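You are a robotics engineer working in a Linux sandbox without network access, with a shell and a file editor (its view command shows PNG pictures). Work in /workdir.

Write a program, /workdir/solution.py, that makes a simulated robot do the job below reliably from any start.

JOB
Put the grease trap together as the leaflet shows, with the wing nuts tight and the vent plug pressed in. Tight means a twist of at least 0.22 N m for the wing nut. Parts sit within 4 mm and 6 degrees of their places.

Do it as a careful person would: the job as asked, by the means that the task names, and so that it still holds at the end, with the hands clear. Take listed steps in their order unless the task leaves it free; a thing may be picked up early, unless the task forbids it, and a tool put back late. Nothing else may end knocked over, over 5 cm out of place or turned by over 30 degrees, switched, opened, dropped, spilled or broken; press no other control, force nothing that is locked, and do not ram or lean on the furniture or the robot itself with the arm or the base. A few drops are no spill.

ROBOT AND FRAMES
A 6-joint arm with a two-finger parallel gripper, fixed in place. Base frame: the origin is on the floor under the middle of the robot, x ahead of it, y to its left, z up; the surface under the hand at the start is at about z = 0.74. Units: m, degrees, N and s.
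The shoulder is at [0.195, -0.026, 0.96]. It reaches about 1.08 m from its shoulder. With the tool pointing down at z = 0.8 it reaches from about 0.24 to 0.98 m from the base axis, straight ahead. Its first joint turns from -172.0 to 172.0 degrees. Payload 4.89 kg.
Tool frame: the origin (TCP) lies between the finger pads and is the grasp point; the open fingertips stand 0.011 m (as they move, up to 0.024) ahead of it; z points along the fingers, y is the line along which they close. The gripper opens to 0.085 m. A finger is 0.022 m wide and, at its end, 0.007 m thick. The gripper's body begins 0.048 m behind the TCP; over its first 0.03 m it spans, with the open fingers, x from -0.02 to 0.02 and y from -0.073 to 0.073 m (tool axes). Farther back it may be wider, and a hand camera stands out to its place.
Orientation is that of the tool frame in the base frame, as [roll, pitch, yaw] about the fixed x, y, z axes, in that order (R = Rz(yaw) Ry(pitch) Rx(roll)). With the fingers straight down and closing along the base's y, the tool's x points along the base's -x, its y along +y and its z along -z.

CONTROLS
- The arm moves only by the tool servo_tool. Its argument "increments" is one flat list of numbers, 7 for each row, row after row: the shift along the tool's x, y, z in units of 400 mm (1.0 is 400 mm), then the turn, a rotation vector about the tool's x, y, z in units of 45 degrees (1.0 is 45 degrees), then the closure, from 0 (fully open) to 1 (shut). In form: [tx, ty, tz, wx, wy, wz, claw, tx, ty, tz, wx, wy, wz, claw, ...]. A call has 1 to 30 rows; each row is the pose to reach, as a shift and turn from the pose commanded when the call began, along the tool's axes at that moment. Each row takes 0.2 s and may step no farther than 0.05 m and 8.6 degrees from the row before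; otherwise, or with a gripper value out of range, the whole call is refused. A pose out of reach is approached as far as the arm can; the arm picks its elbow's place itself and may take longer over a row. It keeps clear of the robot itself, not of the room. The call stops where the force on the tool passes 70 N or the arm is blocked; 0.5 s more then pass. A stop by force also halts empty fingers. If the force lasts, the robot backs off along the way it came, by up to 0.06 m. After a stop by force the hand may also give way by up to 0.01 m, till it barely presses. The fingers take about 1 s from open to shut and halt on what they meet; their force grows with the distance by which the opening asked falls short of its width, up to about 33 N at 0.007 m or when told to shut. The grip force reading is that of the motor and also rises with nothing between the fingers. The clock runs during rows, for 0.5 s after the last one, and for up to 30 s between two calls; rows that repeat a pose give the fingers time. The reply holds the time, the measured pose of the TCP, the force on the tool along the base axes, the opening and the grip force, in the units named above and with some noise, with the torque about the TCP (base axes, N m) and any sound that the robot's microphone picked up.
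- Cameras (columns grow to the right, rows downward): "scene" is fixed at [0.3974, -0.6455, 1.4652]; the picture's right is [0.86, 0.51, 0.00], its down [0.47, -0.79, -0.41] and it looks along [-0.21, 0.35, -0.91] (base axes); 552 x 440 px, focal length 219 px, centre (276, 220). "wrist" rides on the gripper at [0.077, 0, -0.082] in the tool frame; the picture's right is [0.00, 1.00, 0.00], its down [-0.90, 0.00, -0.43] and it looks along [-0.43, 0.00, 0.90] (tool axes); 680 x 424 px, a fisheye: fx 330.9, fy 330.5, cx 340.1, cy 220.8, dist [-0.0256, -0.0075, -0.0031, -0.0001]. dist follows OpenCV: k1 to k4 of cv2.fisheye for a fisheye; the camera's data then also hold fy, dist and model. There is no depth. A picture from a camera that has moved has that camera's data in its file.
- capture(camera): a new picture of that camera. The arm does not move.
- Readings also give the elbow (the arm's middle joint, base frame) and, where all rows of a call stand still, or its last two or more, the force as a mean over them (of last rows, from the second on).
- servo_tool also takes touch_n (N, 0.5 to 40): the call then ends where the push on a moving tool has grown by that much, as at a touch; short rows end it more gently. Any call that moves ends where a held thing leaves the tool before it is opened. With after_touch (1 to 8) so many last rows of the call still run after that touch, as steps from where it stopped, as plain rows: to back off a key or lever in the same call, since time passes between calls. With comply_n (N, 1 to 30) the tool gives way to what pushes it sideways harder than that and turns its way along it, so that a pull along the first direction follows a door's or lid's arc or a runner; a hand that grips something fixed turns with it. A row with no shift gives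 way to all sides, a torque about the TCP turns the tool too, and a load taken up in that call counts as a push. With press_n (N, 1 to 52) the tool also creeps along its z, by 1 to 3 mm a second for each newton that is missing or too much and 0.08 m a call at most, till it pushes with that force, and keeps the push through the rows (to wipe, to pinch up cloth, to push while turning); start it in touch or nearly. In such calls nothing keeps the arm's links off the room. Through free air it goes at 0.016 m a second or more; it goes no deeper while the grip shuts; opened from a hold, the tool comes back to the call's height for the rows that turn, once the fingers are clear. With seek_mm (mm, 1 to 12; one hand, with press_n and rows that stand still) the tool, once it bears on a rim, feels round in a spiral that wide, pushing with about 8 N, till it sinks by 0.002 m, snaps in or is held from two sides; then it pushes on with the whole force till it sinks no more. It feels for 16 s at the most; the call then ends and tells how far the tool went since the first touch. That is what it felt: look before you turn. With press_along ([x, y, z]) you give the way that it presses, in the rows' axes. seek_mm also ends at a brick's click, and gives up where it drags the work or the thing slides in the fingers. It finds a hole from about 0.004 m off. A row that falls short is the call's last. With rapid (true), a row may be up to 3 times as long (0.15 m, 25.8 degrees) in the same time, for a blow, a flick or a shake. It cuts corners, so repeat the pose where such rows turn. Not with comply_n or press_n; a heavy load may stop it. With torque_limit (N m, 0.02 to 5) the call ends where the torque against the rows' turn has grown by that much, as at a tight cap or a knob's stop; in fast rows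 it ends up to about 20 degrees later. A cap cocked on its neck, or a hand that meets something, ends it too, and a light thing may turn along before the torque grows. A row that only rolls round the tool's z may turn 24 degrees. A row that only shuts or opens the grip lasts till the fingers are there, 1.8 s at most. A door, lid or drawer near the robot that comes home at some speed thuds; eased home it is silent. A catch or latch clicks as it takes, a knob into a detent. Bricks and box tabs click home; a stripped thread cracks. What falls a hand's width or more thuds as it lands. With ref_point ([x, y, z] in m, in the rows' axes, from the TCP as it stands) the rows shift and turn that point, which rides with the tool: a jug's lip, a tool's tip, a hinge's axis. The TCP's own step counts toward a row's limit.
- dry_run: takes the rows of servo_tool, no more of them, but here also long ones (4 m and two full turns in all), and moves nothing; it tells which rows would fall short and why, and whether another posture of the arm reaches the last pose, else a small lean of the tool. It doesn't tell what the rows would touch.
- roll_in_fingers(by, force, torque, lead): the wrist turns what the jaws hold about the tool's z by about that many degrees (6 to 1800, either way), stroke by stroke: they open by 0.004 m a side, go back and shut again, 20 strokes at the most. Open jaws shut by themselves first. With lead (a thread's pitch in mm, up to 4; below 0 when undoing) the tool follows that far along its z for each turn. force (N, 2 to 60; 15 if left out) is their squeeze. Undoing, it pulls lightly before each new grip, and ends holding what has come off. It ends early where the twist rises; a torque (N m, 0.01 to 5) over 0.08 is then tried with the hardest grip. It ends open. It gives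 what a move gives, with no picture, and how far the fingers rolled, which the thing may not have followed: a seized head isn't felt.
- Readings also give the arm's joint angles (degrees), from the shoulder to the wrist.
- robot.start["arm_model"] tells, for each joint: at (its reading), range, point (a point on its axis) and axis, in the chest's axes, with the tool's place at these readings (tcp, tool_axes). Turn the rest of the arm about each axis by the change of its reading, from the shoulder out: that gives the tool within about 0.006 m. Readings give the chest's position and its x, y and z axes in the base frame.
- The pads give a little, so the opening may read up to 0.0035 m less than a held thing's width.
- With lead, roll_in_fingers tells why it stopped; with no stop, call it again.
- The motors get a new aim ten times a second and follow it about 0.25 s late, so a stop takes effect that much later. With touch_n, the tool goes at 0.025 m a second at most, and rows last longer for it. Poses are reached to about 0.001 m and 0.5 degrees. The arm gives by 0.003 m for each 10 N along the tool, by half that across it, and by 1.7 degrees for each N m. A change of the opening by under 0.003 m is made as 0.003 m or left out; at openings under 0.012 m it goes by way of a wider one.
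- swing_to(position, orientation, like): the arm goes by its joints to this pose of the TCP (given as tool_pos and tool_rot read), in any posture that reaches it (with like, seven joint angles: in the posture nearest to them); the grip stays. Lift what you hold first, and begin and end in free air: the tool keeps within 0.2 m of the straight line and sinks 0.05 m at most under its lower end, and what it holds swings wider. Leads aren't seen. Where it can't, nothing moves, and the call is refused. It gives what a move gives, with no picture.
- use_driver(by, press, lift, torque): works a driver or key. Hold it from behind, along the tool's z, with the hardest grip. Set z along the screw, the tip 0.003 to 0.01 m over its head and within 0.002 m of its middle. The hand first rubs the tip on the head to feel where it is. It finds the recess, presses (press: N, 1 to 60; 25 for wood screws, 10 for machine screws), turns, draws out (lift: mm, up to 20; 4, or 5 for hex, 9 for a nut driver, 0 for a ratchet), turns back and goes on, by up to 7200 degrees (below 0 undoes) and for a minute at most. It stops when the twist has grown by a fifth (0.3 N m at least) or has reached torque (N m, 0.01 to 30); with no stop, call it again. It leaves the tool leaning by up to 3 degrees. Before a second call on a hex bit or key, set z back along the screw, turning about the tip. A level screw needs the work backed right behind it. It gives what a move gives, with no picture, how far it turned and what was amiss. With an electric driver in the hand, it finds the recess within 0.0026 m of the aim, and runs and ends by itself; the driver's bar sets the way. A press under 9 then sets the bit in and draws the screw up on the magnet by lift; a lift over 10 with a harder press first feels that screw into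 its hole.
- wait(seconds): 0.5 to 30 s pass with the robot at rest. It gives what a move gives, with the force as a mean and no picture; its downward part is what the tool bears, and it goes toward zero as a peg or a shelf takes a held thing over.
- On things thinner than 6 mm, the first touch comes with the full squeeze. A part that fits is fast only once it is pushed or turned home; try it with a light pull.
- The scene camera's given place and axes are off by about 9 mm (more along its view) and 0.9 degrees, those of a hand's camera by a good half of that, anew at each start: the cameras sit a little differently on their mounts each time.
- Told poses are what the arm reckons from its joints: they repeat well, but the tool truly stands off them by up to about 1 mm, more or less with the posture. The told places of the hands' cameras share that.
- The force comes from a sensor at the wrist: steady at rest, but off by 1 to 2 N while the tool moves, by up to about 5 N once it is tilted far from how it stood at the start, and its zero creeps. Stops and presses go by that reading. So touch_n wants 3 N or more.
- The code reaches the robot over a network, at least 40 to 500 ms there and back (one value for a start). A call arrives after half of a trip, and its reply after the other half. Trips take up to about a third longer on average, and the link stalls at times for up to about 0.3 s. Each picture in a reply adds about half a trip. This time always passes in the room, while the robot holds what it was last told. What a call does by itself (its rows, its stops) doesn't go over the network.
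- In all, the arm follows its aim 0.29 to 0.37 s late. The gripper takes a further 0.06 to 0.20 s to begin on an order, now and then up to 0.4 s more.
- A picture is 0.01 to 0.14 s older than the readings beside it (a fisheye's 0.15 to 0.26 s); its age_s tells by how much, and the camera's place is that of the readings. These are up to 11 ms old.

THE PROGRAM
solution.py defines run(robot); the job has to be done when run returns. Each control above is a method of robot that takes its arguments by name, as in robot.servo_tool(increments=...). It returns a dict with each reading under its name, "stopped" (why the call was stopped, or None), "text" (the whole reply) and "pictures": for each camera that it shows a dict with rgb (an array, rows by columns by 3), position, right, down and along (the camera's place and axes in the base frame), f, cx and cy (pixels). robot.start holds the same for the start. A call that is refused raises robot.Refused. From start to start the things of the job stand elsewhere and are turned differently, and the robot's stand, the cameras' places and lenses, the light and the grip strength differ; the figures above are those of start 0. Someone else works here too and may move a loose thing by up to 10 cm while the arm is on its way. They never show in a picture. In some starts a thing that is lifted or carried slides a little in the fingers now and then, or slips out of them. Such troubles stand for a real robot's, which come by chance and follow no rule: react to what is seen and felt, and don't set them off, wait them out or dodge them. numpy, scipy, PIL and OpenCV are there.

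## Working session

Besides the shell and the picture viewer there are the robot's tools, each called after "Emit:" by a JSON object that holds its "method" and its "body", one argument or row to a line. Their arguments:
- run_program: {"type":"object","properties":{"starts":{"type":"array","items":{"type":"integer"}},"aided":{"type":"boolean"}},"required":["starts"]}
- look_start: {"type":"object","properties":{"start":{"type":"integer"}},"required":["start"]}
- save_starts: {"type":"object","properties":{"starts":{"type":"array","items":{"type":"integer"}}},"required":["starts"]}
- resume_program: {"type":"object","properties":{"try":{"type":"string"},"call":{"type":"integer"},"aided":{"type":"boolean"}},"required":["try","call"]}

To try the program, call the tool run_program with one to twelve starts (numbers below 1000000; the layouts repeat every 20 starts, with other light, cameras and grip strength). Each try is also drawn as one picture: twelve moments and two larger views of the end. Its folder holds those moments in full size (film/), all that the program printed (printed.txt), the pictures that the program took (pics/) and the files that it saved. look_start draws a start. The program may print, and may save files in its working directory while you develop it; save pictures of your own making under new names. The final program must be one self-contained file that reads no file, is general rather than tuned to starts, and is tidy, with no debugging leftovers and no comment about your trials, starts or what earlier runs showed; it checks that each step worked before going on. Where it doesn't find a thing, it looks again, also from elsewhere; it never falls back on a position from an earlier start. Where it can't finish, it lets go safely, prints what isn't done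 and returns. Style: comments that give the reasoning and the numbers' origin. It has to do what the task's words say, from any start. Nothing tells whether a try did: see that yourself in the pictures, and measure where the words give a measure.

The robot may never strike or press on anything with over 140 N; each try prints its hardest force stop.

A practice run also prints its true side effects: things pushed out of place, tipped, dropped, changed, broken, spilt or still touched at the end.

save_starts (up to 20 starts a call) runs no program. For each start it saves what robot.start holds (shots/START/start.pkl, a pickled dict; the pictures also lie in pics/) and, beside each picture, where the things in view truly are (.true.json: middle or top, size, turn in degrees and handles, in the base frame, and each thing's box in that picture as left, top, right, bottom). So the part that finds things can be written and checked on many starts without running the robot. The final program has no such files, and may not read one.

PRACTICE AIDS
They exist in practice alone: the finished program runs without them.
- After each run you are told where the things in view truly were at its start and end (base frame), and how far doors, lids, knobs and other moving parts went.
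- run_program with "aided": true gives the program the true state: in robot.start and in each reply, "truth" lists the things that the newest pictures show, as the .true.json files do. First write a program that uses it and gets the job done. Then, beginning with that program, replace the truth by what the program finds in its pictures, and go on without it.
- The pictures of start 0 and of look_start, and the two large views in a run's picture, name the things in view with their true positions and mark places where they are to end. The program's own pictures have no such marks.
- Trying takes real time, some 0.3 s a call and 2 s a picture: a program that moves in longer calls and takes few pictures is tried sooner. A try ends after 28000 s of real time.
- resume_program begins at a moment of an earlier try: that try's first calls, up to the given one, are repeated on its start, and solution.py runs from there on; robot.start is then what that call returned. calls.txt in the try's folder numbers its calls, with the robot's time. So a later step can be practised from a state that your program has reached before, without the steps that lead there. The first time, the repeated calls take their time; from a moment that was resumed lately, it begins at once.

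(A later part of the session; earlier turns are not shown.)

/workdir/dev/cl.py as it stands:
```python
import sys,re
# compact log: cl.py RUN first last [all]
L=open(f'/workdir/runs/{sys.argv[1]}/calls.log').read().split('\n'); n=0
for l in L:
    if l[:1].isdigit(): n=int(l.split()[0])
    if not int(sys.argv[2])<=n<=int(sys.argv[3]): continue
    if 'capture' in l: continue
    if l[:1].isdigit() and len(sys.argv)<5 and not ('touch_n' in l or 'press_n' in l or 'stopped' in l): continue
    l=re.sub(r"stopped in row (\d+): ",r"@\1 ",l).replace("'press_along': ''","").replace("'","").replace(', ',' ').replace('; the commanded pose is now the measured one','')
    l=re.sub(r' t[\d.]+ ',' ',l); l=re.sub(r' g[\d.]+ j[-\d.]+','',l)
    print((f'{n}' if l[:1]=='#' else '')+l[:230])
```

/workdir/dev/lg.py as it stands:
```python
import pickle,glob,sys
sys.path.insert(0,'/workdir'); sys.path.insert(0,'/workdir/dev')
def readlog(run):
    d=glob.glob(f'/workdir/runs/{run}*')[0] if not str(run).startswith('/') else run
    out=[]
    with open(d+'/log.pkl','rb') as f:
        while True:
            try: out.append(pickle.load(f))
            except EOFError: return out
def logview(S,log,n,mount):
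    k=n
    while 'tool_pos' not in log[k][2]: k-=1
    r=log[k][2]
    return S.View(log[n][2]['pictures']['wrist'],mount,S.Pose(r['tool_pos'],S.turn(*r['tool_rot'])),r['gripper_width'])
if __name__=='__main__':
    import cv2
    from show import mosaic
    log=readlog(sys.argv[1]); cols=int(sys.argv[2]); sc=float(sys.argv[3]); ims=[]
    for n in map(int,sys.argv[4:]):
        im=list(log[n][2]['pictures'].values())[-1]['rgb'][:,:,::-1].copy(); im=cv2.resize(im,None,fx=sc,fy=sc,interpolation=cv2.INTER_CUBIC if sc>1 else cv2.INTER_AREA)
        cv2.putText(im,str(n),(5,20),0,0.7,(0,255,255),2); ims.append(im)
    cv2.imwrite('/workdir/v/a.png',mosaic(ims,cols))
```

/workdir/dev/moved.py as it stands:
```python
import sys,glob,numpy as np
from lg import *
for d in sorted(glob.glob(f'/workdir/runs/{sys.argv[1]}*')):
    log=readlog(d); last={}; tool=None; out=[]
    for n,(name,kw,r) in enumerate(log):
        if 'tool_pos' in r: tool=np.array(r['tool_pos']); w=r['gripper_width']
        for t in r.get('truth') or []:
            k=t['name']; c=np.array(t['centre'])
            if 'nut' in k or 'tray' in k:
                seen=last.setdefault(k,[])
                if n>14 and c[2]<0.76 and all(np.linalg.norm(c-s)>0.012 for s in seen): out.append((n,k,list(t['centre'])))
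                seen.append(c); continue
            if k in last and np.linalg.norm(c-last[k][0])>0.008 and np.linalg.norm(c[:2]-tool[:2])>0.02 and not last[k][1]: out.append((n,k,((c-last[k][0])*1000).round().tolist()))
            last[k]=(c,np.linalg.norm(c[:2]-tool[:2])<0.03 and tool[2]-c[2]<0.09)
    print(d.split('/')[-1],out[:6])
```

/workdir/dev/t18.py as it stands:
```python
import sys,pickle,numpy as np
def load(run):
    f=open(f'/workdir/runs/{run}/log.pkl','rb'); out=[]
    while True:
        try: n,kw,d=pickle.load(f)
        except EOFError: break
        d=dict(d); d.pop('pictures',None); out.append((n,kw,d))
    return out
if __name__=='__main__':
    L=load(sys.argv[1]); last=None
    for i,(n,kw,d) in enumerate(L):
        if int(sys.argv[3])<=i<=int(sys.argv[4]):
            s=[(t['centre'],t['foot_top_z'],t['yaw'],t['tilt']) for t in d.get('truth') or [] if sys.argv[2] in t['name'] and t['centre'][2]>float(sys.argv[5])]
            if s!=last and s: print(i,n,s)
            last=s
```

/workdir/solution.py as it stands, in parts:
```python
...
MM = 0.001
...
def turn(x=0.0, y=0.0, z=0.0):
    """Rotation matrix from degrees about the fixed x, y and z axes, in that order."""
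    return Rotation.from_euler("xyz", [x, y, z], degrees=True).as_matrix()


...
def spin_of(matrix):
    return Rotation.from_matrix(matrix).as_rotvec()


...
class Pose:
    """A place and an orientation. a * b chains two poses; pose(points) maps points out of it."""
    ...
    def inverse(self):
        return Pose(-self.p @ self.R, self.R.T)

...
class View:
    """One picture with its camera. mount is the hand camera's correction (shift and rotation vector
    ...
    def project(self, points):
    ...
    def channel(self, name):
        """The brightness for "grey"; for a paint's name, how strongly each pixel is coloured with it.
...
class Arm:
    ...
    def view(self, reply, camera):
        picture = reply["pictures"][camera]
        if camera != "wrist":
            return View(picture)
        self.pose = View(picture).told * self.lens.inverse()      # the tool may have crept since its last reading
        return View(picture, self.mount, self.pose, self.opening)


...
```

Emit:
{"method": "run_program", "body": {
  "starts": [20,22,32,23,27,33,34,35,36,38,39,37],
  "aided": true
}}

```text
start 20: the program ran to its end; ended at 495 s after 192 calls; force stops 0; side effects: none; picture: runs/012_start20/film.png
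truly, at the start (base frame, m): grease trap tank middle [0.356, -0.631, 0.806], turned -137.0 degrees; blue baffle middle [0.22, -0.901, 0.791], turned -51.0 degrees; yellow baffle middle [0.144, -0.808, 0.791], turned -51.0 degrees; green baffle middle [0.182, -0.854, 0.791], turned -51.0 degrees; strainer basket middle [0.109, -0.726, 0.789], turned -141.0 degrees; skimming cup middle [0.028, -0.793, 0.776], turned -141.0 degrees; inlet pipe middle [0.118, -0.965, 0.771], turned -141.0 degrees; outlet pipe middle [0.064, -0.9, 0.786], turned -141.0 degrees; trap lid middle [0.696, -0.358, 0.771], turned 12.0 degrees; wing nut middle [0.574, -0.522, 0.754], turned -133.0 degrees; vent plug middle [0.618, -0.563, 0.758], turned -133.0 degrees; grease trap parts tray middle [0.112, -0.84, 0.752], turned -141.0 degrees
truly, at the end (base frame, m): grease trap tank middle [0.356, -0.631, 0.806], turned -137.0 degrees; blue baffle middle [0.186, -0.855, 0.791], turned -50.0 degrees; yellow baffle middle [0.143, -0.81, 0.792], turned -50.0 degrees; green baffle middle [0.179, -0.851, 0.791], turned -50.0 degrees; strainer basket middle [0.107, -0.725, 0.789], turned -141.0 degrees; skimming cup middle [0.027, -0.791, 0.776], turned -138.0 degrees; inlet pipe middle [0.118, -0.964, 0.771], turned -135.0 degrees; outlet pipe middle [0.066, -0.844, 0.76], turned 178.0 degrees; trap lid middle [0.696, -0.358, 0.771], turned 12.0 degrees; wing nut middle [0.332, -0.442, 0.747], turned 42.0 degrees; wing nut middle [0.574, -0.522, 0.754], turned -133.0 degrees; vent plug middle [0.619, -0.564, 0.758], turned -143.0 degrees; grease trap parts tray middle [0.112, -0.839, 0.752], turned -140.0 degrees

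start 22: the program ran to its end; ended at 413 s after 175 calls; force stops 0; side effects: none; picture: runs/012_start22/film.png
truly, at the start (base frame, m): grease trap tank middle [0.528, 0.494, 0.806], turned 51.0 degrees; blue baffle middle [0.842, 0.399, 0.791], turned 47.0 degrees; yellow baffle middle [0.76, 0.311, 0.791], turned 47.0 degrees; green baffle middle [0.801, 0.355, 0.791], turned 47.0 degrees; strainer basket middle [0.684, 0.266, 0.789], turned -43.0 degrees; skimming cup middle [0.761, 0.194, 0.776], turned -43.0 degrees; inlet pipe middle [0.919, 0.307, 0.771], turned -43.0 degrees; outlet pipe middle [0.862, 0.244, 0.786], turned -43.0 degrees; trap lid middle [0.316, 0.838, 0.771], turned -156.0 degrees; wing nut middle [0.359, 0.507, 0.751], turned 83.0 degrees; wing nut middle [0.368, 0.621, 0.754], turned -45.0 degrees; wing nut middle [0.411, 0.663, 0.754], turned -45.0 degrees; wing nut middle [0.453, 0.706, 0.754], turned -45.0 degrees; vent plug middle [0.495, 0.748, 0.758], turned -45.0 degrees
truly, at the end (base frame, m): grease trap tank middle [0.528, 0.494, 0.806], turned 51.0 degrees; blue baffle middle [0.844, 0.402, 0.791], turned 47.0 degrees; yellow baffle middle [0.761, 0.31, 0.791], turned 48.0 degrees; green baffle middle [0.801, 0.355, 0.791], turned 47.0 degrees; strainer basket middle [0.684, 0.265, 0.789], turned -45.0 degrees; skimming cup middle [0.76, 0.194, 0.776], turned -42.0 degrees; inlet pipe middle [0.92, 0.307, 0.771], turned -46.0 degrees; outlet pipe middle [0.862, 0.245, 0.786], turned -46.0 degrees; trap lid middle [0.315, 0.839, 0.771], turned -156.0 degrees; wing nut middle [0.359, 0.507, 0.751], turned 83.0 degrees; wing nut middle [0.368, 0.621, 0.754], turned -45.0 degrees; wing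 nut middle [0.398, 0.65, 0.75], turned -44.0 degrees; wing nut middle [0.453, 0.706, 0.754], turned -44.0 degrees; vent plug middle [0.495, 0.749, 0.758], turned -45.0 degrees; grease trap parts tray middle [0.354, 0.72, 0.748], turned -45.0 degrees

start 32: the program ran to its end; ended at 481 s after 196 calls; force stops 0; side effects: none; picture: runs/012_start32/film.png
truly, at the start (base frame, m): grease trap tank middle [0.692, -0.055, 0.806], turned -170.0 degrees; blue baffle middle [0.81, -0.315, 0.791], turned 1.0 degrees; yellow baffle middle [0.69, -0.318, 0.791], turned 1.0 degrees; green baffle middle [0.75, -0.316, 0.791], turned 1.0 degrees; strainer basket middle [0.605, -0.295, 0.789], turned -89.0 degrees; skimming cup middle [0.607, -0.4, 0.776], turned -89.0 degrees; inlet pipe middle [0.798, -0.435, 0.771], turned -89.0 degrees; outlet pipe middle [0.713, -0.437, 0.786], turned -89.0 degrees; trap lid middle [0.783, 0.367, 0.771], turned 163.0 degrees; wing nut middle [0.611, 0.088, 0.751], turned 87.0 degrees; wing nut middle [0.68, 0.188, 0.754], turned -91.0 degrees; wing nut middle [0.74, 0.187, 0.754], turned -91.0 degrees; wing nut middle [0.8, 0.185, 0.754], turned -91.0 degrees; vent plug middle [0.86, 0.184, 0.758], turned -91.0 degrees; grease trap parts tray middle [0.742, 0.267, 0.748], turned -91.0 degrees
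truly, at the end (base frame, m): grease trap tank middle [0.692, -0.055, 0.806], turned -170.0 degrees; blue baffle middle [0.81, -0.315, 0.791], turned 1.0 degrees; yellow baffle middle [0.691, -0.317, 0.791], turned 1.0 degrees; green baffle middle [0.75, -0.317, 0.791], turned 1.0 degrees; strainer basket middle [0.605, -0.295, 0.789], turned -89.0 degrees; skimming cup middle [0.607, -0.401, 0.776], turned -88.0 degrees; inlet pipe middle [0.799, -0.435, 0.771], turned -84.0 degrees; outlet pipe middle [0.713, -0.437, 0.786], turned -85.0 degrees; trap lid middle [0.782, 0.366, 0.771], turned 163.0 degrees; grease trap parts tray middle [0.696, -0.363, 0.752], turned -89.0 degrees

start 23: the program ran to its end; ended at 1086 s after 384 calls; force stops 0; side effects: none; picture: runs/012_start23/film.png
truly, at the start (base frame, m): grease trap tank middle [0.696, 0.004, 0.806], turned -87.0 degrees; blue baffle middle [0.84, -0.265, 0.791], turned 0.0 degrees; yellow baffle middle [0.72, -0.265, 0.791], turned 0.0 degrees; green baffle middle [0.78, -0.265, 0.791], turned 0.0 degrees; strainer basket middle [0.635, -0.24, 0.789], turned -90.0 degrees; skimming cup middle [0.635, -0.345, 0.776], turned -90.0 degrees; inlet pipe middle [0.825, -0.385, 0.771], turned -90.0 degrees; outlet pipe middle [0.74, -0.385, 0.786], turned -90.0 degrees; trap lid middle [0.593, 0.388, 0.77], turned 171.0 degrees; wing nut middle [0.581, 0.252, 0.754], turned -90.0 degrees; wing nut middle [0.641, 0.252, 0.754], turned -90.0 degrees; wing nut middle [0.701, 0.253, 0.754], turned -90.0 degrees; wing nut middle [0.761, 0.253, 0.754], turned -90.0 degrees; vent plug middle [0.821, 0.253, 0.758], turned -90.0 degrees; grease trap parts tray middle [0.725, -0.31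, 0.752], turned -90.0 degrees
truly, at the end (base frame, m): grease trap tank middle [0.696, 0.004, 0.806], turned -87.0 degrees; trap lid middle [0.697, 0.005, 0.871], turned -88.0 degrees; wing nut middle [0.654, -0.136, 0.867], turned -153.0 degrees; wing nut middle [0.738, 0.144, 0.867], turned 54.0 degrees; wing nut middle [0.75, -0.132, 0.867], turned 23.0 degrees; wing nut middle [0.642, 0.14, 0.867], turned 61.0 degrees; vent plug middle [0.7, -0.08, 0.867], turned 168.0 degrees; grease trap parts tray middle [0.725, -0.31, 0.752], turned -90.0 degrees; grease trap leaflet middle [1.017, -0.046, 0.873], turned -93.0 degrees
The grease trap is put together.

start 27: the program ran to its end; ended at 1221 s after 380 calls; force stops 0; side effects: none; picture: runs/012_start27/film.png
truly, at the start (base frame, m): grease trap tank middle [0.656, -0.209, 0.806], turned -26.0 degrees; blue baffle middle [0.795, -0.472, 0.791], turned 11.0 degrees; yellow baffle middle [0.678, -0.495, 0.791], turned 11.0 degrees; green baffle middle [0.736, -0.484, 0.791], turned 11.0 degrees; strainer basket middle [0.589, -0.488, 0.789], turned -79.0 degrees; skimming cup middle [0.61, -0.591, 0.776], turned -79.0 degrees; inlet pipe middle [0.804, -0.593, 0.771], turned -79.0 degrees; outlet pipe middle [0.721, -0.609, 0.786], turned -79.0 degrees; trap lid middle [0.785, 0.187, 0.771], turned 19.0 degrees; wing nut middle [0.465, 0.012, 0.751], turned 29.0 degrees; wing nut middle [0.665, 0.03, 0.754], turned -90.0 degrees; wing nut middle [0.725, 0.03, 0.754], turned -90.0 degrees; wing nut middle [0.785, 0.03, 0.754], turned -90.0 degrees; vent plug middle [0.845, 0.03, 0.758], turned -90.0 degrees; grease trap parts tray middle [0.725, 0.11, 0.748], turned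 -90.0 degrees
truly, at the end (base frame, m): grease trap tank middle [0.656, -0.209, 0.806], turned -26.0 degrees; trap lid middle [0.657, -0.208, 0.871], turned -26.0 degrees; wing nut middle [0.552, -0.106, 0.867], turned 30.0 degrees; wing nut middle [0.759, -0.312, 0.867], turned 29.0 degrees; wing nut middle [0.801, -0.225, 0.867], turned 27.0 degrees; wing nut middle [0.511, -0.192, 0.867], turned -3.0 degrees; vent plug middle [0.733, -0.245, 0.867], turned -102.0 degrees; grease trap leaflet middle [1.022, -0.172, 0.873], turned -91.0 degrees; grease trap parts tray middle [0.691, -0.539, 0.752], turned -79.0 degrees; grease trap parts tray middle [0.726, 0.11, 0.748], turned -90.0 degrees
The grease trap is put together.

start 33: the program ran to its end; ended at 1159 s after 450 calls; force stops 0; side effects: none; picture: runs/012_start33/film.png
truly, at the start (base frame, m): grease trap tank middle [0.623, -0.427, 0.806], turned -48.0 degrees; blue baffle middle [0.496, -0.659, 0.791], turned -26.0 degrees; yellow baffle middle [0.388, -0.607, 0.791], turned -26.0 degrees; green baffle middle [0.442, -0.633, 0.791], turned -26.0 degrees; strainer basket middle [0.322, -0.548, 0.789], turned -116.0 degrees; skimming cup middle [0.277, -0.643, 0.776], turned -116.0 degrees; inlet pipe middle [0.431, -0.761, 0.771], turned -116.0 degrees; outlet pipe middle [0.355, -0.724, 0.786], turned -116.0 degrees; trap lid middle [0.897, -0.116, 0.771], turned -23.0 degrees; wing nut middle [0.6, -0.217, 0.751], turned 61.0 degrees; wing nut middle [0.765, -0.22, 0.754], turned -130.0 degrees; wing nut middle [0.811, -0.259, 0.754], turned -130.0 degrees; wing nut middle [0.856, -0.298, 0.754], turned -130.0 degrees; vent plug middle [0.902, -0.336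, 0.758], turned -130.0 degrees
truly, at the end (base frame, m): grease trap tank middle [0.623, -0.427, 0.806], turned -48.0 degrees; trap lid middle [0.624, -0.428, 0.871], turned -48.0 degrees; wing nut middle [0.566, -0.292, 0.867], turned -177.0 degrees; wing nut middle [0.495, -0.356, 0.867], turned -173.0 degrees; wing nut middle [0.751, -0.497, 0.867], turned -178.0 degrees; wing nut middle [0.68, -0.561, 0.867], turned -176.0 degrees; vent plug middle [0.681, -0.49, 0.867], turned -148.0 degrees; grease trap leaflet middle [0.875, -0.607, 0.873], turned -136.0 degrees; grease trap parts tray middle [0.373, -0.65, 0.752], turned -116.0 degrees; grease trap parts tray middle [0.862, -0.198, 0.748], turned -130.0 degrees
The grease trap is put together.

start 34: the program ran to its end; ended at 1677 s after 554 calls; force stops 0; side effects: none; picture: runs/012_start34/film.png
truly, at the start (base frame, m): grease trap tank middle [0.556, -0.512, 0.806], turned -68.0 degrees; blue baffle middle [0.447, -0.776, 0.791], turned -41.0 degrees; yellow baffle middle [0.356, -0.698, 0.791], turned -41.0 degrees; green baffle middle [0.401, -0.737, 0.791], turned -41.0 degrees; strainer basket middle [0.307, -0.624, 0.789], turned -131.0 degrees; skimming cup middle [0.239, -0.703, 0.776], turned -131.0 degrees; inlet pipe middle [0.357, -0.857, 0.771], turned -131.0 degrees; outlet pipe middle [0.293, -0.802, 0.786], turned -131.0 degrees; trap lid middle [0.915, -0.23, 0.771], turned -134.0 degrees; wing nut middle [0.484, -0.219, 0.751], turned 45.0 degrees; wing nut middle [0.704, -0.308, 0.754], turned -135.0 degrees; wing nut middle [0.746, -0.35, 0.754], turned -135.0 degrees; wing nut middle [0.788, -0.393, 0.754], turned -135.0 degrees; vent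 plug middle [0.831, -0.435, 0.758], turned -135.0 degrees
truly, at the end (base frame, m): grease trap tank middle [0.557, -0.512, 0.806], turned -68.0 degrees; trap lid middle [0.555, -0.512, 0.871], turned -68.0 degrees; wing nut middle [0.549, -0.367, 0.867], turned 169.0 degrees; wing nut middle [0.564, -0.658, 0.867], turned 163.0 degrees; wing nut middle [0.46, -0.402, 0.867], turned 166.0 degrees; wing nut middle [0.653, -0.622, 0.867], turned 164.0 degrees; vent plug middle [0.79, -0.547, 0.751], turned 28.0 degrees; grease trap leaflet middle [0.833, -0.659, 0.873], turned -135.0 degrees; grease trap parts tray middle [0.802, -0.294, 0.748], turned -135.0 degrees
Stopped, as the vent plug couldn't be made out from near by. Not done: vent plug.

start 35: the program ran to its end; ended at 1092 s after 402 calls; force stops 0; side effects: none; picture: runs/012_start35/film.png
truly, at the start (base frame, m): grease trap tank middle [0.543, 0.062, 0.806], turned 5.0 degrees; blue baffle middle [0.689, -0.251, 0.791], turned 2.0 degrees; yellow baffle middle [0.569, -0.255, 0.791], turned 2.0 degrees; green baffle middle [0.629, -0.253, 0.791], turned 2.0 degrees; strainer basket middle [0.484, -0.232, 0.789], turned -88.0 degrees; skimming cup middle [0.487, -0.337, 0.776], turned -88.0 degrees; inlet pipe middle [0.678, -0.371, 0.771], turned -88.0 degrees; outlet pipe middle [0.593, -0.374, 0.786], turned -88.0 degrees; trap lid middle [0.674, 0.472, 0.771], turned -170.0 degrees; wing nut middle [0.503, 0.179, 0.751], turned -14.0 degrees; wing nut middle [0.554, 0.29, 0.754], turned -85.0 degrees; wing nut middle [0.614, 0.295, 0.754], turned -85.0 degrees; wing nut middle [0.674, 0.3, 0.754], turned -85.0 degrees; vent plug middle [0.734, 0.305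, 0.758], turned -85.0 degrees; grease trap parts tray middle [0.607, 0.375, 0.748], turned -85.0 degrees
truly, at the end (base frame, m): grease trap tank middle [0.543, 0.062, 0.806], turned 5.0 degrees; trap lid middle [0.544, 0.062, 0.871], turned 5.0 degrees; wing nut middle [0.401, 0.099, 0.867], turned 55.0 degrees; wing nut middle [0.676, 0.122, 0.867], turned -123.0 degrees; wing nut middle [0.409, 0.003, 0.867], turned -146.0 degrees; wing nut middle [0.684, 0.026, 0.867], turned -156.0 degrees; vent plug middle [0.629, 0.069, 0.867], turned -96.0 degrees; grease trap leaflet middle [0.894, -0.049, 0.873], turned -97.0 degrees; grease trap parts tray middle [0.607, 0.375, 0.748], turned -85.0 degrees
The grease trap is put together.

start 36: the program ran to its end; ended at 272 s after 96 calls; force stops 0; side effects: none; picture: runs/012_start36/film.png
truly, at the start (base frame, m): grease trap tank middle [0.473, -0.542, 0.806], turned -138.0 degrees; blue baffle middle [0.391, -0.849, 0.791], turned -46.0 degrees; yellow baffle middle [0.308, -0.763, 0.791], turned -46.0 degrees; green baffle middle [0.349, -0.806, 0.791], turned -46.0 degrees; strainer basket middle [0.267, -0.684, 0.789], turned -136.0 degrees; skimming cup middle [0.191, -0.757, 0.776], turned -136.0 degrees; inlet pipe middle [0.294, -0.922, 0.771], turned -136.0 degrees; outlet pipe middle [0.235, -0.861, 0.786], turned -136.0 degrees; trap lid middle [0.859, -0.346, 0.771], turned -68.0 degrees; wing nut middle [0.436, -0.311, 0.751], turned 78.0 degrees; wing nut middle [0.633, -0.378, 0.754], turned -135.0 degrees; wing nut middle [0.675, -0.421, 0.754], turned -135.0 degrees; wing nut middle [0.718, -0.463, 0.754], turned -135.0 degrees; vent plug middle [0.76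, -0.506, 0.758], turned -135.0 degrees; grease trap parts tray middle [0.732, -0.364, 0.748], turned -135.0 degrees
truly, at the end (base frame, m): grease trap tank middle [0.473, -0.542, 0.806], turned -138.0 degrees; blue baffle middle [0.391, -0.849, 0.791], turned -46.0 degrees; yellow baffle middle [0.475, -0.54, 0.797], turned 42.0 degrees; green baffle middle [0.378, -0.771, 0.797], turned -46.0 degrees; strainer basket middle [0.267, -0.684, 0.789], turned -136.0 degrees; skimming cup middle [0.191, -0.757, 0.776], turned -136.0 degrees; inlet pipe middle [0.294, -0.922, 0.771], turned -136.0 degrees; outlet pipe middle [0.235, -0.861, 0.786], turned -136.0 degrees; trap lid middle [0.859, -0.346, 0.771], turned -68.0 degrees; wing nut middle [0.436, -0.311, 0.751], turned 78.0 degrees; vent plug middle [0.76, -0.506, 0.758], turned -135.0 degrees; grease trap parts tray middle [0.279, -0.798, 0.752], turned -136.0 degrees; grease trap leaflet middle [0.751, -0.739, 0.873], turned -137.0 degrees
Stopped, as the green baffle didn't go into its place. Not done: green baffle, blue baffle, strainer basket, skimming cup, outlet pipe, inlet pipe, lid, wing nut, wing nut, wing nut, wing nut, vent plug.

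start 38: the program ran to its end; ended at 364 s after 130 calls; force stops 0; side effects: none; picture: runs/012_start38/film.png
truly, at the start (base frame, m): grease trap tank middle [0.642, -0.249, 0.806], turned -177.0 degrees; blue baffle middle [0.752, -0.477, 0.791], turned -3.0 degrees; yellow baffle middle [0.632, -0.472, 0.791], turned -3.0 degrees; green baffle middle [0.692, -0.474, 0.791], turned -3.0 degrees; strainer basket middle [0.548, -0.443, 0.789], turned -93.0 degrees; skimming cup middle [0.544, -0.548, 0.776], turned -93.0 degrees; inlet pipe middle [0.731, -0.596, 0.771], turned -93.0 degrees; outlet pipe middle [0.647, -0.592, 0.786], turned -93.0 degrees; trap lid middle [0.71, 0.182, 0.771], turned -26.0 degrees; wing nut middle [0.463, -0.048, 0.751], turned 164.0 degrees; vent plug middle [0.795, -0.019, 0.758], turned -90.0 degrees
truly, at the end (base frame, m): grease trap tank middle [0.642, -0.249, 0.806], turned -177.0 degrees; blue baffle middle [0.749, -0.528, 0.791], turned -3.0 degrees; yellow baffle middle [0.645, -0.249, 0.797], turned 3.0 degrees; green baffle middle [0.567, -0.253, 0.797], turned 3.0 degrees; strainer basket middle [0.548, -0.443, 0.789], turned -93.0 degrees; skimming cup middle [0.544, -0.548, 0.776], turned -93.0 degrees; inlet pipe middle [0.731, -0.596, 0.771], turned -93.0 degrees; outlet pipe middle [0.647, -0.592, 0.786], turned -93.0 degrees; trap lid middle [0.71, 0.182, 0.771], turned -26.0 degrees; wing nut middle [0.463, -0.048, 0.751], turned 164.0 degrees; vent plug middle [0.795, -0.019, 0.758], turned -90.0 degrees; grease trap parts tray middle [0.635, -0.517, 0.752], turned -93.0 degrees; grease trap leaflet middle [0.954, -0.315, 0.873], turned -93.0 degrees
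Stopped, as the blue baffle didn't go into its place. Not done: blue baffle, strainer basket, skimming cup, outlet pipe, inlet pipe, lid, wing nut, wing nut, wing nut, wing nut, vent plug.

start 39: the program ran to its end; ended at 1136 s after 387 calls; force stops 0; side effects: none; picture: runs/012_start39/film.png
truly, at the start (base frame, m): grease trap tank middle [0.723, 0.06, 0.806], turned 174.0 degrees; blue baffle middle [0.811, -0.249, 0.791], turned -4.0 degrees; yellow baffle middle [0.691, -0.241, 0.791], turned -4.0 degrees; green baffle middle [0.751, -0.245, 0.791], turned -4.0 degrees; strainer basket middle [0.608, -0.211, 0.789], turned -94.0 degrees; skimming cup middle [0.601, -0.316, 0.776], turned -94.0 degrees; inlet pipe middle [0.788, -0.368, 0.771], turned -94.0 degrees; outlet pipe middle [0.703, -0.363, 0.786], turned -94.0 degrees; trap lid middle [0.692, 0.412, 0.771], turned 161.0 degrees; wing nut middle [0.496, 0.093, 0.751], turned 8.0 degrees; wing nut middle [0.625, 0.239, 0.754], turned -92.0 degrees; wing nut middle [0.685, 0.236, 0.754], turned -92.0 degrees; wing nut middle [0.745, 0.234, 0.754], turned -92.0 degrees; vent plug middle [0.805, 0.233, 0.758], turned -92.0 degrees; grease trap parts tray middle [0.693, -0.287, 0.752], turned -94.0 degrees
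truly, at the end (base frame, m): grease trap tank middle [0.723, 0.06, 0.806], turned 174.0 degrees; trap lid middle [0.723, 0.06, 0.871], turned 175.0 degrees; wing nut middle [0.865, 0.095, 0.867], turned 52.0 degrees; wing nut middle [0.856, -0.001, 0.867], turned 47.0 degrees; wing nut middle [0.59, 0.121, 0.867], turned 48.0 degrees; wing nut middle [0.581, 0.026, 0.867], turned 45.0 degrees; vent plug middle [0.639, 0.068, 0.867], turned -97.0 degrees; grease trap parts tray middle [0.687, 0.316, 0.748], turned -92.0 degrees; grease trap leaflet middle [0.995, -0.015, 0.873], turned -90.0 degrees
The grease trap is put together.

start 37: the program ran to its end; ended at 1150 s after 393 calls; force stops 0; side effects: none; picture: runs/012_start37/film.png
truly, at the start (base frame, m): grease trap tank middle [0.464, 0.538, 0.806], turned 65.0 degrees; blue baffle middle [0.79, 0.428, 0.791], turned 40.0 degrees; yellow baffle middle [0.697, 0.352, 0.791], turned 40.0 degrees; green baffle middle [0.743, 0.39, 0.791], turned 40.0 degrees; strainer basket middle [0.616, 0.316, 0.789], turned -50.0 degrees; skimming cup middle [0.683, 0.236, 0.776], turned -50.0 degrees; inlet pipe middle [0.855, 0.326, 0.771], turned -50.0 degrees; outlet pipe middle [0.789, 0.272, 0.786], turned -50.0 degrees; trap lid middle [0.202, 0.853, 0.771], turned 68.0 degrees; wing nut middle [0.191, 0.601, 0.751], turned 65.0 degrees; wing nut middle [0.308, 0.704, 0.754], turned -45.0 degrees; wing nut middle [0.35, 0.746, 0.754], turned -45.0 degrees; wing nut middle [0.392, 0.788, 0.754], turned -45.0 degrees; vent plug middle [0.435, 0.831, 0.758], turned -45.0 degrees
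truly, at the end (base frame, m): grease trap tank middle [0.463, 0.538, 0.806], turned 65.0 degrees; trap lid middle [0.462, 0.539, 0.871], turned 65.0 degrees; wing nut middle [0.565, 0.642, 0.867], turned 86.0 degrees; wing nut middle [0.478, 0.683, 0.867], turned -93.0 degrees; wing nut middle [0.448, 0.392, 0.867], turned -87.0 degrees; wing nut middle [0.361, 0.433, 0.867], turned 92.0 degrees; vent plug middle [0.498, 0.617, 0.867], turned -38.0 degrees; grease trap leaflet middle [0.675, 0.845, 0.873], turned -45.0 degrees; grease trap parts tray middle [0.293, 0.803, 0.748], turned -45.0 degrees
The grease trap is put together.
```

```bash
cd /workdir/runs; for s in 20 22 32; do grep -E "^# (DROP|TROUBLE)" 012_start$s/calls.log | sed -E 's/from \[([-0-9.]+) ([-0-9.]+) [^]]*\]/\1,\2/; s/# DROP //' | awk '{if ($0 ~ /, [0-2]\)\]$/) printf "%s:%s ok; ", $1, $(match($0,/^(lid)/)?3:4); else print "\n  " $0}' | cut -c1-200; echo; done; for s in 23 27 33 34 35 36 37 38 39; do echo "$s: $(grep -E '^# TROUBLE' 012_start$s/calls.log | cut -c11-70 | uniq -c | tr '\n' ';' | tr -s ' ')"; done
```

```text
vent:81 ok; 
  wing nut h 52 350.4,-458.8 [([0.332, -0.442, 0.747], [0.74, 0.753], 42.0, 90)]
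wing:33 ok; wing:31 ok; wing:95 ok; lid:103 ok; inlet:79 ok; 
  outlet pipe h 88 62.9,-898.8 [([0.067, -0.845, 0.76], [0.733, 0.787], 178.0, 86)]
skimming:73 ok; strainer:105 ok; 
  blue baffle h 95 219.1,-900.2 [([0.193, -0.864, 0.788], [0.744, 0.833], -51.0, 23)]

  # TROUBLE the fingers missed the green baffle

  yellow baffle h 30 142.5,-806.6 [([0.143, -0.81, 0.792], [0.744, 0.839], -50.0, 3)]

yellow:71 ok; 
  blue baffle h 106 841.9,400.0 [([0.844, 0.402, 0.791], [0.744, 0.839], 47.0, 5)]
inlet:42 ok; outlet:106 ok; skimming:55 ok; strainer:64 ok; 
  wing nut h 96 411.2,663.3 [([0.398, 0.65, 0.75], [0.74, 0.761], -44.0, 117)]

  wing nut h 63 368.6,621.1 [([0.368, 0.621, 0.754], [0.744, 0.765], -45.0, 0), ([0.398, 0.65, 0.75], [0.74, 0.761], -44.0, 117)]
wing:74 ok; 
  # TROUBLE the fingers met something on the way down to the wing nut
vent:32 ok; lid:90 ok; 

vent:51 ok; wing:54 ok; wing:95 ok; wing:37 ok; wing:78 ok; lid:88 ok; inlet:45 ok; outlet:34 ok; skimming:52 ok; strainer:83 ok; blue:75 ok; green:42 ok; yellow:65 ok; 

23: 
27: 
33:  1 the arm was stopped: stopped in row 5: the held thing left t; 1 the arm was stopped: stopped in row 6: the held thing left t; 1 the arm was stopped: stopped in row 7: the held thing left t;
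34:  1 the fingers missed the wing nut; 1 the vent plug didn't go into its place; 1 the vent plug isn't seated; 3 the vent plug couldn't be made out from near by;
35: 
36:  5 the green baffle didn't go into its place;
37: 
38:  5 the blue baffle didn't go into its place;
39: 
```

```bash
cd /workdir/runs; python3 ../dev/cl.py 012_start36 36 62 | grep -v "matches\|plan\|follow" | sed -E 's/ F\[.*\] M[-0-9.]+//' | cut -c1-130 | head -24; python3 ../dev/t18.py 012_start36 green 36 56 0.7 | cut -c1-80 | head -12; echo; python3 ../dev/cl.py 012_start38 54 80 | grep  "#" | grep -v "matches\|plan\|follow" | cut -c1-130 | head -20;  python3 ../dev/t18.py 012_start38 blue 54 74 0.7 | cut -c1-80 | head -12
```

```text
38# near [349.9 -805.2 838.5 | 0.24 -0.00 -136.07] [350.0 -805.2 838.3 | 0.05 -0.00 -136.10] 0.85 286 1.0 143
38#    truth-est [ 1. -0.  0.] yaw 0 tilt 0 est tilt 0
40 r14 {touch_n: 5} p[0.3501 -0.8052 0.8416] [180.0 -0.1 44.0] w0.0196 
42# gripped [-0.0 -0.0 -0.9 | -0.00 0.24 0.00] 0.85
42#    truth-est [1. 1. 0.] yaw -0 tilt 0 est tilt 0
45# slide [0.1 -0.0 -22.3 | 0.00 -1.65 -0.00] 0.85 13
45#    truth-est [-0.  0. 23.] yaw 0 tilt 0 est tilt 1
47 r4 {touch_n: 5} p[0.4173 -0.5906 0.9779] [180.0 -1.6 131.8] w0.0029 
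51 r30 {touch_n: 5} p[0.4163 -0.5904 0.9499] [180.0 -1.6 131.8] w0.0029 @12 TOUCH
51# down 0 [-0.5 -0.3 79.8 | 0.00 -0.25 -0.12]
52 r8 {press_n: 8  seek_mm: 5} p[0.4135 -0.5916 0.9365] [-180.0 -4.4 134.8] w0.0029 the tool went since the first touch: [-0.0035 
52# sought [-2.7 -3.2 66.4 | -0.00 2.55 2.88]
52# TROUBLE the green baffle didnt go into its place
55# slide [0.5 0.0 4.6 | -0.00 7.92 -0.00] 0.46 13
55#    truth-est [-7.  0. 24.] yaw -0 tilt 15 est tilt 1
57 r4 {touch_n: 5} p[0.4173 -0.5904 0.9777] [-179.9 -1.8 131.6] w0.0029 
60 r30 {touch_n: 5} p[0.4167 -0.5901 0.9385] [-179.9 -1.8 131.6] w0.0029 @16 TOUCH
60# down 0 [-0.4 0.1 68.4 | -0.10 -0.05 -0.33]
61 r8 {press_n: 8  seek_mm: 5} p[0.4145 -0.5865 0.9105] [-179.9 -10.5 132.2] w0.0029 the tool went since the first touch: [-0.0025
61# sought [-8.5 0.9 40.5 | -0.10 8.65 0.27]
61# TROUBLE the green baffle didnt go into its place
36 capture [([0.349, -0.806, 0.791], [0.744, 0.839], -46.0, 0)]
43 servo_tool [([0.35, -0.806, 0.812], [0.764, 0.859], -46.0, 0)]
44 servo_tool [([0.417, -0.591, 0.953], [0.905, 1.001], 42.0, 0)]
46 servo_tool [([0.417, -0.591, 0.975], [0.927, 1.024], 42.0, 1)]
47 servo_tool [([0.417, -0.591, 0.928], [0.879, 0.977], 42.0, 1)]
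49 servo_tool [([0.417, -0.591, 0.928], [0.879, 0.976], 42.0, 1)]
50 servo_tool [([0.416, -0.59, 0.928], [0.879, 0.976], 42.0, 1)]
51 servo_tool [([0.416, -0.59, 0.9], [0.851, 0.949], 42.0, 2)]
52 servo_tool [([0.407, -0.586, 0.888], [0.826, 0.949], 45.0, 17)]
53 servo_tool [([0.407, -0.585, 0.887], [0.826, 0.949], 45.0, 17)]
54 servo_tool [([0.411, -0.585, 0.973], [0.914, 1.033], 42.0, 15)]
56 servo_tool [([0.413, -0.585, 0.976], [0.916, 1.036], 42.0, 15)]

57# down 0 [0.5 0.2 101.5 | -0.10 -0.09 -0.17]
61# down 2 [2.4 0.3 103.4 | -0.10 -0.09 -0.17]
65# down -2 [-1.7 0.5 0.1 | -0.10 -0.09 -0.17]
68# feel green baffle 0.3
72# near [751.1 -477.8 838.8 | -0.06 0.00 -92.61] [751.4 -477.7 838.2 | -0.15 0.00 -92.61] 0.94 286 0.96 143
72#    truth-est [-1.  1.  0.] yaw -0 tilt 0 est tilt 0
76# gripped [0.0 0.0 0.4 | 0.00 0.15 0.00] 1.0
76#    truth-est [-1. -0.  0.] yaw -0 tilt 0 est tilt 0
79# slide [0.3 0.0 -18.6 | 0.00 7.72 0.00] 0.85 13
79#    truth-est [ 4.  0. 13.] yaw 0 tilt 0 est tilt 8
54 servo_tool [([0.752, -0.477, 0.791], [0.744, 0.839], -3.0, 0)]
```

```bash
cd /workdir/dev; cat > t23.py <<'E'
import sys,pickle,numpy as np,cv2
from lg import readlog
out=[]
for run,ns in (('012_start36',(42,45)),('012_start38',(76,79))):
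    L=readlog(run)
    for n in ns:
        im=L[n][2]['pictures']['wrist']['rgb'][20:424,285:395,::-1]; im=cv2.resize(im,None,fx=2,fy=2,interpolation=cv2.INTER_CUBIC); out.append(np.clip(im*1.3,0,255).astype(np.uint8))
cv2.imwrite('/workdir/v/a.png',np.hstack(out))
E
python3 t23.py
```

```text
(no output)
```

View /workdir/v/a.png

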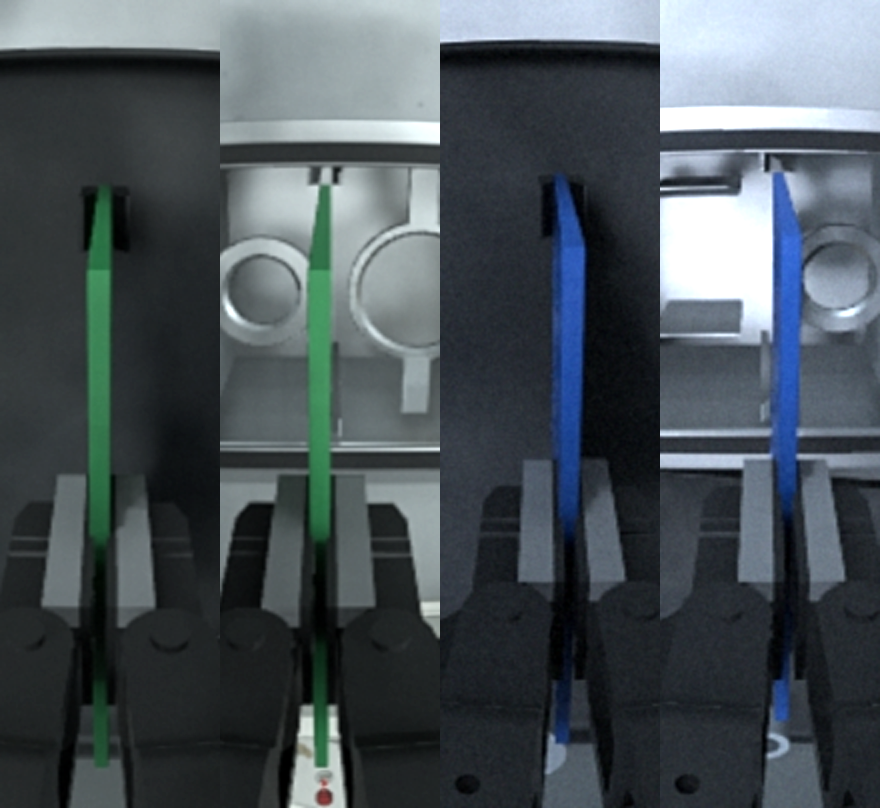

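```bash
cd /workdir/dev; cat > strip.py <<'E'
def baffle_in_hand(view, part, guess):
    """A held baffle shows edge-on, as a strip down the picture's middle. The strip begins at the near
    bottom corner, which tells the swing, and ends past the pads at the far top corner, which tells the slide."""
    corners = np.array([(-53.5, 0, -95), (0, 0, 0), (53.5, 0, 0)]) * MM
    rows = view.project(view.tool(guess(corners)))[:, 1]
    column = int(view.project(view.tool.p)[0])
    band = view.channel(part.paint)[:, column - 25:column + 26]
    strip = band[:, 14:-14].max(1) - np.median(band, 1)
    middle = int(rows[1]) - 60      # well ahead of the fingers, on the top edge
    shown = strip > 0.22 * np.median(strip[middle - 20:middle + 20])
    first = middle - np.argmin(shown[middle::-1])
    last = np.flatnonzero(shown[:int(rows[2]) + 12]).max(initial=0)
    slope, ends = np.gradient(strip), []
    for row, sign in (first, 1), (last, -1):
        near = np.arange(max(row - 4, 0), min(row + 5, len(strip)))
        ends.append(np.average(near, weights=np.maximum(sign * slope[near], 1e-6) ** 2))

    def moved(x):
        return guess * Pose([0, 0, -x[0] * MM], turn(y=x[1]))

    x = least_squares(lambda x: view.project(view.tool(moved(x)(corners[::2])))[:, 1] - ends, [0.0, 0.0]).x
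    return moved(x)
E
cat > t24.py <<'E'
import sys,re,glob,numpy as np
from lg import readlog
import solution as S
from scipy.optimize import least_squares
S.least_squares=least_squares; exec(open('strip.py').read(),S.__dict__)
for d in sorted(glob.glob('/workdir/runs/01[12]_start*')):
    txt=open(d+'/calls.log').read().split('\n'); t=[l for l in txt if l.startswith('# tank [')]
    if not t or 'DROP' in ''.join(txt): continue
    mount=np.array([float(x) for x in re.findall(r'\((-?[\d.e-]+)\)',t[-1])]); L=readlog(d); n=0; out=[]
    lens=S.Pose(L[0][2]['tool_pos'],S.turn(*L[0][2]['tool_rot'])).inverse()*S.View(L[0][2]['pictures']['wrist']).told
    for l in txt:
        if l[:1].isdigit(): n=int(l.split()[0])
        if l.startswith('# plan'): name=l.split()[2]
        if l.startswith(('# gripped','# slide')) and name in('blue','yellow','green'):
            part={p.paint:p for p in S.BAFFLES}[name]; pic=L[n][2]['pictures']['wrist']; tool=S.View(pic).told*lens.inverse()
            v=S.View(pic,mount,tool,0.003); tr=[t for t in L[n][2]['truth'] if name in t['name']][0]; c=tool.inverse()(tr['centre'])
            if 'gripped' in l:
                pitch=np.degrees(np.arctan2(-tool.inverse().R[0,2],-tool.inverse().R[2,2])); R=S.turn(y=pitch)@S.FINGERS_DOWN
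                held=S.Pose(c*[1,0,1]+R[:,2]*0.0475,R); p=S.baffle_in_hand(v,part,held); bias=p.inverse()*held; c0=c; out.append('| %s b%.1f,%.1f'%(name[0],bias.p[2]*1e3,np.degrees(S.spin_of(bias.R)[1])))
            else:
                p=S.baffle_in_hand(v,part,held*bias.inverse())*bias; e=held.inverse()*p; m=(p([0,0,-.0475])-c)*1e3
                out.append('%.1f/%.1f(%.0f %.0f t%d)'%(e.p[2]*1e3,np.degrees(S.spin_of(e.R)[1]),m[0],m[2],tr['tilt']))
    print(d[-7:],' '.join(out))
E
python3 t24.py 2>&1 | cut -c1-230; cd ../runs;  n=$(grep -n "TROUBLE the vent" 012_start34/calls.log | head -1 | cut -d: -f1); sed -n "$((n-12)),$((n+22))p" 012_start34/calls.log | grep -E "#|seek|TOUCH" | sed -E "s/'press_along': '', //; s/ F\[.*\] M[-0-9.]+//" | cut -c1-250
```

```text
_start0 | y b0.7,0.1 0.2/0.4(-1 1 t0) | g b1.6,0.3 0.1/0.0(-1 -0 t0) | b b0.2,-0.4 -63.1/-10.5(2 61 t0)
start10 | y b0.1,-1.1 0.4/0.1(-1 -0 t0) | g b0.2,-0.3 0.1/0.0(0 0 t0) | b b0.4,-0.9 -5.2/0.3(-0 -0 t0)
start11 | y b-0.4,0.4 0.1/0.0(-1 1 t0) | g b-0.5,0.2 -0.0/-0.1(-1 0 t0) | b b0.1,0.7 0.1/0.0(-1 -0 t0)
start12 | y b-0.3,0.5 0.0/-0.1(-0 0 t0) | g b-0.2,1.2 0.1/-0.1(0 0 t0) | b b-0.2,0.9 -0.0/-0.0(-0 1 t0)
start13 | y b0.1,-0.6 0.4/0.1(-1 0 t0) 0.5/0.2(-1 -0 t1) 1.7/1.9(0 -1 t3) 3.1/5.9(1 1 t7) 3.1/9.4(2 1 t8)
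_start2 | y b0.1,-0.6 0.3/0.1(-1 0 t0) | g b1.2,-0.1 0.2/-0.1(-0 -1 t0) | b b0.9,0.1 -1.2/-0.3(-0 0 t0)
_start4 | y b-0.2,-0.7 0.6/0.0(-0 -0 t0) | g b-0.4,-1.2 -0.3/-0.4(-1 1 t0) | b b0.2,-0.1 0.2/0.2(0 -0 t0)
_start5 | y b0.2,0.6 0.1/-0.1(1 -0 t0) | g b-0.0,0.1 -0.2/-0.2(0 1 t0) | b b0.6,-0.1 -0.3/-0.3(-0 0 t0)
_start6 | y b-0.1,-0.6 0.1/0.0(0 0 t0) | g b0.4,-0.7 -0.1/-0.1(-0 -1 t0) | b b0.2,-0.2 -0.2/-0.0(0 1 t0)
_start8 | y b1.0,-0.2 | y b0.8,0.1 -0.1/-0.1(-1 -1 t0) | g b0.8,0.3 -0.4/-0.3(-1 -0 t0) | b b0.2,-0.1 -0.1/-0.0(-1 1 t0)
_start9 | y b1.1,0.8 -0.4/0.1(0 -0 t0) | g b-0.2,0.6 -5.4/-0.0(0 0 t0) | b b-0.2,1.1 0.2/0.1(1 1 t0)
start23 | y b0.4,-0.6 0.3/0.2(-1 -0 t0) | g b0.2,-0.7 -0.1/0.0(-1 1 t0) | b b0.1,-1.0 -0.1/-0.0(-2 1 t0)
start27 | y b0.7,0.3 0.1/-0.1(1 -1 t0) | g b0.8,0.0 -0.1/-0.3(-0 -0 t0) | b b0.8,0.5 0.2/0.1(0 -1 t0)
start33 | y b0.7,0.7 0.3/-0.1(0 -1 t0) | g b-0.1,0.5 | g b-0.3,0.6 -4.0/-0.2(1 1 t0) | b b-0.3,0.7 -3.8/-0.1(-0 1 t1)
start34 | y b-0.4,-0.1 0.2/-0.1(0 0 t0) | g b-0.1,0.1 -0.2/-0.3(0 1 t0) | b b-0.3,-0.1 -0.2/-0.3(-0 1 t0)
start35 | y b0.0,0.5 0.1/-0.3(-0 -0 t0) | g b-0.0,0.4 0.1/-0.3(-1 1 t0) | b b-0.5,0.4 -1.8/-0.3(-1 3 t0)
start36 | y b0.5,-0.2 0.1/0.2(-0 0 t0) | g b0.3,-0.4 -0.2/0.1(-1 0 t0) -0.6/10.4(1 1 t15) -1.5/12.6(1 2 t18) -2.7/15.1(1 3 t22) -3.4/16.7(2 2 t23)
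start37 | y b-0.5,-1.2 0.1/-0.1(1 0 t0) | g b-0.4,-1.3 -0.3/-0.1(0 1 t0) | b b-0.1,-1.3 0.1/0.0(1 0 t0)
start38 | y b-0.4,0.2 -2.6/-0.1(-0 1 t0) | g b-0.3,0.7 0.0/0.1(1 1 t0) | b b-0.2,0.5 -6.9/-0.2(0 0 t0) -13.3/-5.2(-1 1 t13) -12.7/-8.5(-1 1 t17) -10.4/-8.1(2 -0 t28) -9.0/-7.8(3 -2 t30)
start39 | y b0.4,0.7 0.0/-0.0(0 -0 t0) | g b-0.5,0.8 -0.0/-0.1(0 1 t0) | b b-0.2,0.8 0.2/-0.0(1 1 t0)
# slide [-0.0 -0.1 -0.1 | -0.00 0.00 0.00] 0.62 47
#    truth-est [ 1. -0.  0.]  tilt 1 est tilt 0
# follow [-0.3 0.6 0.0 | 0.00 0.00 -0.14] 0.68 87 ('[8.0 0.6 0.0 | 0.00 0.00 179.85]', (0.77), 70)
388 t1198.9 r10 {'touch_n': 5} p[0.5922, -0.5997, 0.9039] [180.0, 0.2, 111.5] w0.024 g35.3 j10.4 stopped in row 8: TOUCH
# down 0 [0.3 0.2 9.1 | 0.00 -0.11 -0.24]
389 t1216.5 r8 {'press_n': 28, 'seek_mm': 5} p[0.5962, -0.5957, 0.9029] [-179.9, 0.1, 111.5] w0.024 g34.6 j10.9 the tool went since the first touch: [0.004, 0.0036, -0.0009]
# sought [-2.0 5.3 8.1 | -0.10 -0.01 -0.24]
# TROUBLE the vent plug didn't go into its place
# slide [-0.0 -0.3 0.6 | -0.00 0.00 -0.00] 0.6 47
#    truth-est [1. 0. 2.]  tilt 0 est tilt 0
# follow [1.0 -0.1 0.0 | 0.00 0.00 -0.04] 0.62 86 ('[-8.5 -0.1 0.0 | 0.00 0.00 179.99]', (0.7), 90)
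397 t1231.2 r10 {'touch_n': 5} p[0.5929, -0.6009, 0.9027] [180.0, 0.2, 111.5] w0.024 g34.5 j10.5 stopped in row 8: TOUCH
# down 0 [0.6 0.3 8.5 | 0.00 -0.11 -0.20]
398 t1248.8 r8 {'press_n': 28, 'seek_mm': 5} p[0.5947, -0.6045, 0.901] [179.7, 0.2, 111.0] w0.024 g34.9 j10.8 the tool went since the first touch: [0.0018, -0.0038, -0.002]
# sought [4.6 0.8 6.8 | 0.30 -0.11 -0.70]
# feel vent plug -7.6
# TROUBLE the vent plug isn't seated
```

```bash
cd /workdir/runs; python3 ../dev/moved.py 012 | grep -v "\[\]" | grep -v "start2[02]\|start32" | cut -c1-160; n=$(grep -n "TROUBLE the fingers" 012_start34/calls.log | head -1 | cut -d: -f1); sed -n "$((n-9)),$((n))p" 012_start34/calls.log | grep -v capture | sed -E "s/ F\[.*\] M[-0-9.]+//" | cut -c1-170; grep -hE "^# (bound|tight)" 012_start*/calls.log | sed -E 's/# bound ([0-9]+) stopped in row ([0-9]+).*/\1/; s/# tight ([0-9.]+).*/T\1/' | tr '\n' ' '; echo; grep -h "^# feel vent" 012_start*/calls.log | awk '{printf "%s ",$NF}'; grep -h "^# follow" 01[12]_start*/calls.log | python3 -c "
import sys,re
n=0
for l in sys.stdin:
    v=[float(x) for x in re.findall(r'-?[\d.]+',l)]; n+=1
    if len(v)>8 and v[15]>50 and v[14]>max(v[6]+.08,.75) or v[6]<0.6 or v[7]<40: print(l.strip()[9:])
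print(n)"; cd ../dev; python3 - <<'E'
import numpy as np,re
from lg import readlog
import solution as S
L=readlog('011_start0'); txt=open('/workdir/runs/011_start0/calls.log').read().split('\n'); n=0;k=[]
for l in txt:
    if l[:1].isdigit(): n=int(l.split()[0])
    if l.startswith('# slide'): k.append(n)
v=S.View(L[k[2]][2]['pictures']['wrist']); b=v.channel('blue')[:,315:366]; s=b[:,14:-14].max(1)-np.median(b,1); print(s[90:420:6].round().astype(int).tolist())
E
```

```text
012_start34 [(324, 'wing nut', [0.487, -0.312, 0.751]), (400, 'vent plug', [36.0, -6.0, 0.0])]
# plan wing nut cost 4.4 tilt 0 j6 -89
321 t987.4 r21  p[0.4832, -0.2192, 0.8013] [-180.0, -0.1, -134.5] w0.0304 g0.0 j-89.2 
# near [482.7 -219.3 751.9 | 0.00 0.00 45.73] [483.0 -219.4 751.5 | 0.00 0.00 45.07] 0.67 146 0.75 76
#    truth-est [ 1. -0. -0.] yaw -0 tilt 0 est tilt 0
323 t989.6 r3  p[0.4832, -0.2192, 0.8013] [-180.0, -0.1, -135.0] w0.0304 g0.1 j-88.7 
324 t993.0 r12 {'touch_n': 5} p[0.4834, -0.2195, 0.7688] [-180.0, -0.1, -135.0] w0.0304 g0.0 j-88.7 
325 t995.0 r2  p[0.4834, -0.2194, 0.7689] [-180.0, -0.1, -135.0] w0.0 g26.2 j-88.7 
326 t997.0 r2  p[0.4834, -0.2194, 0.7689] [-180.0, -0.1, -135.0] w0.0299 g0.0 j-88.7 
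# TROUBLE the fingers missed the wing nut
2180 T0.400 2177 T0.330 2185 T0.360 2180 T0.390 2175 T0.320 2168 T0.320 2187 T0.330 2184 T0.350 2168 T0.340 2167 T0.370 2185 T0.330 2181 T0.390 2172 T0.320 2176 T0.460 2178 T0.350 2185 T0.320 2181 T0.330 2169 T0.420 2187 T0.370 2181 T0.430 2179 T0.330 2180 T0.330 2189 T0.320 2184 T0.320 2181 T0.320 2180 T0.320 2183 T0.330 2182 T0.320 
-0.3 -0.6 0.3 -7.6 -0.0 -0.3 -0.2 [-0.4 -0.4 0.0 | 0.00 0.00 -0.02] 0.59 86 ('[-0.4 -0.5 0.0 | 0.00 0.00 179.83]', (0.69), 87)
[-0.3 0.6 0.0 | 0.00 0.00 -0.14] 0.68 87 ('[8.0 0.6 0.0 | 0.00 0.00 179.85]', (0.77), 70)
[-0.5 -1.1 0.0 | 0.00 0.00 -0.04] 0.48 101 ('[-50.3 61.2 0.0 | 0.00 0.00 3.14]', (0.17), 143)
[1.2 0.2 0.0 | 0.00 0.00 0.30] 0.67 86 ('[33.5 0.4 0.0 | 0.00 0.00 0.37]', (0.81), 62)
[-0.5 0.1 0.0 | 0.00 0.00 -0.13] 0.5 86 ('[4.3 0.1 0.0 | 0.00 0.00 -0.17]', (0.52), 88)
[-1.9 0.2 0.0 | 0.00 0.00 -0.33] 0.59 129 ('[-31.6 0.4 0.0 | 0.00 0.00 -0.37]', (0.78), 138)
247
[0, 0, 0, 0, 0, 0, 0, 0, 1, 1, 1, 2, 1, 2, 3, 2, 2, 2, 2, 2, 2, 2, 0, 0, 0, 0, 0, 0, 0, 0, 0, 0, 6, 7, 6, 6, 4, 4, 5, 4, 2, 3, 3, 2, 2, 1, 1, 2, 1, 2, 2, 2, 2, 2, 1]
```

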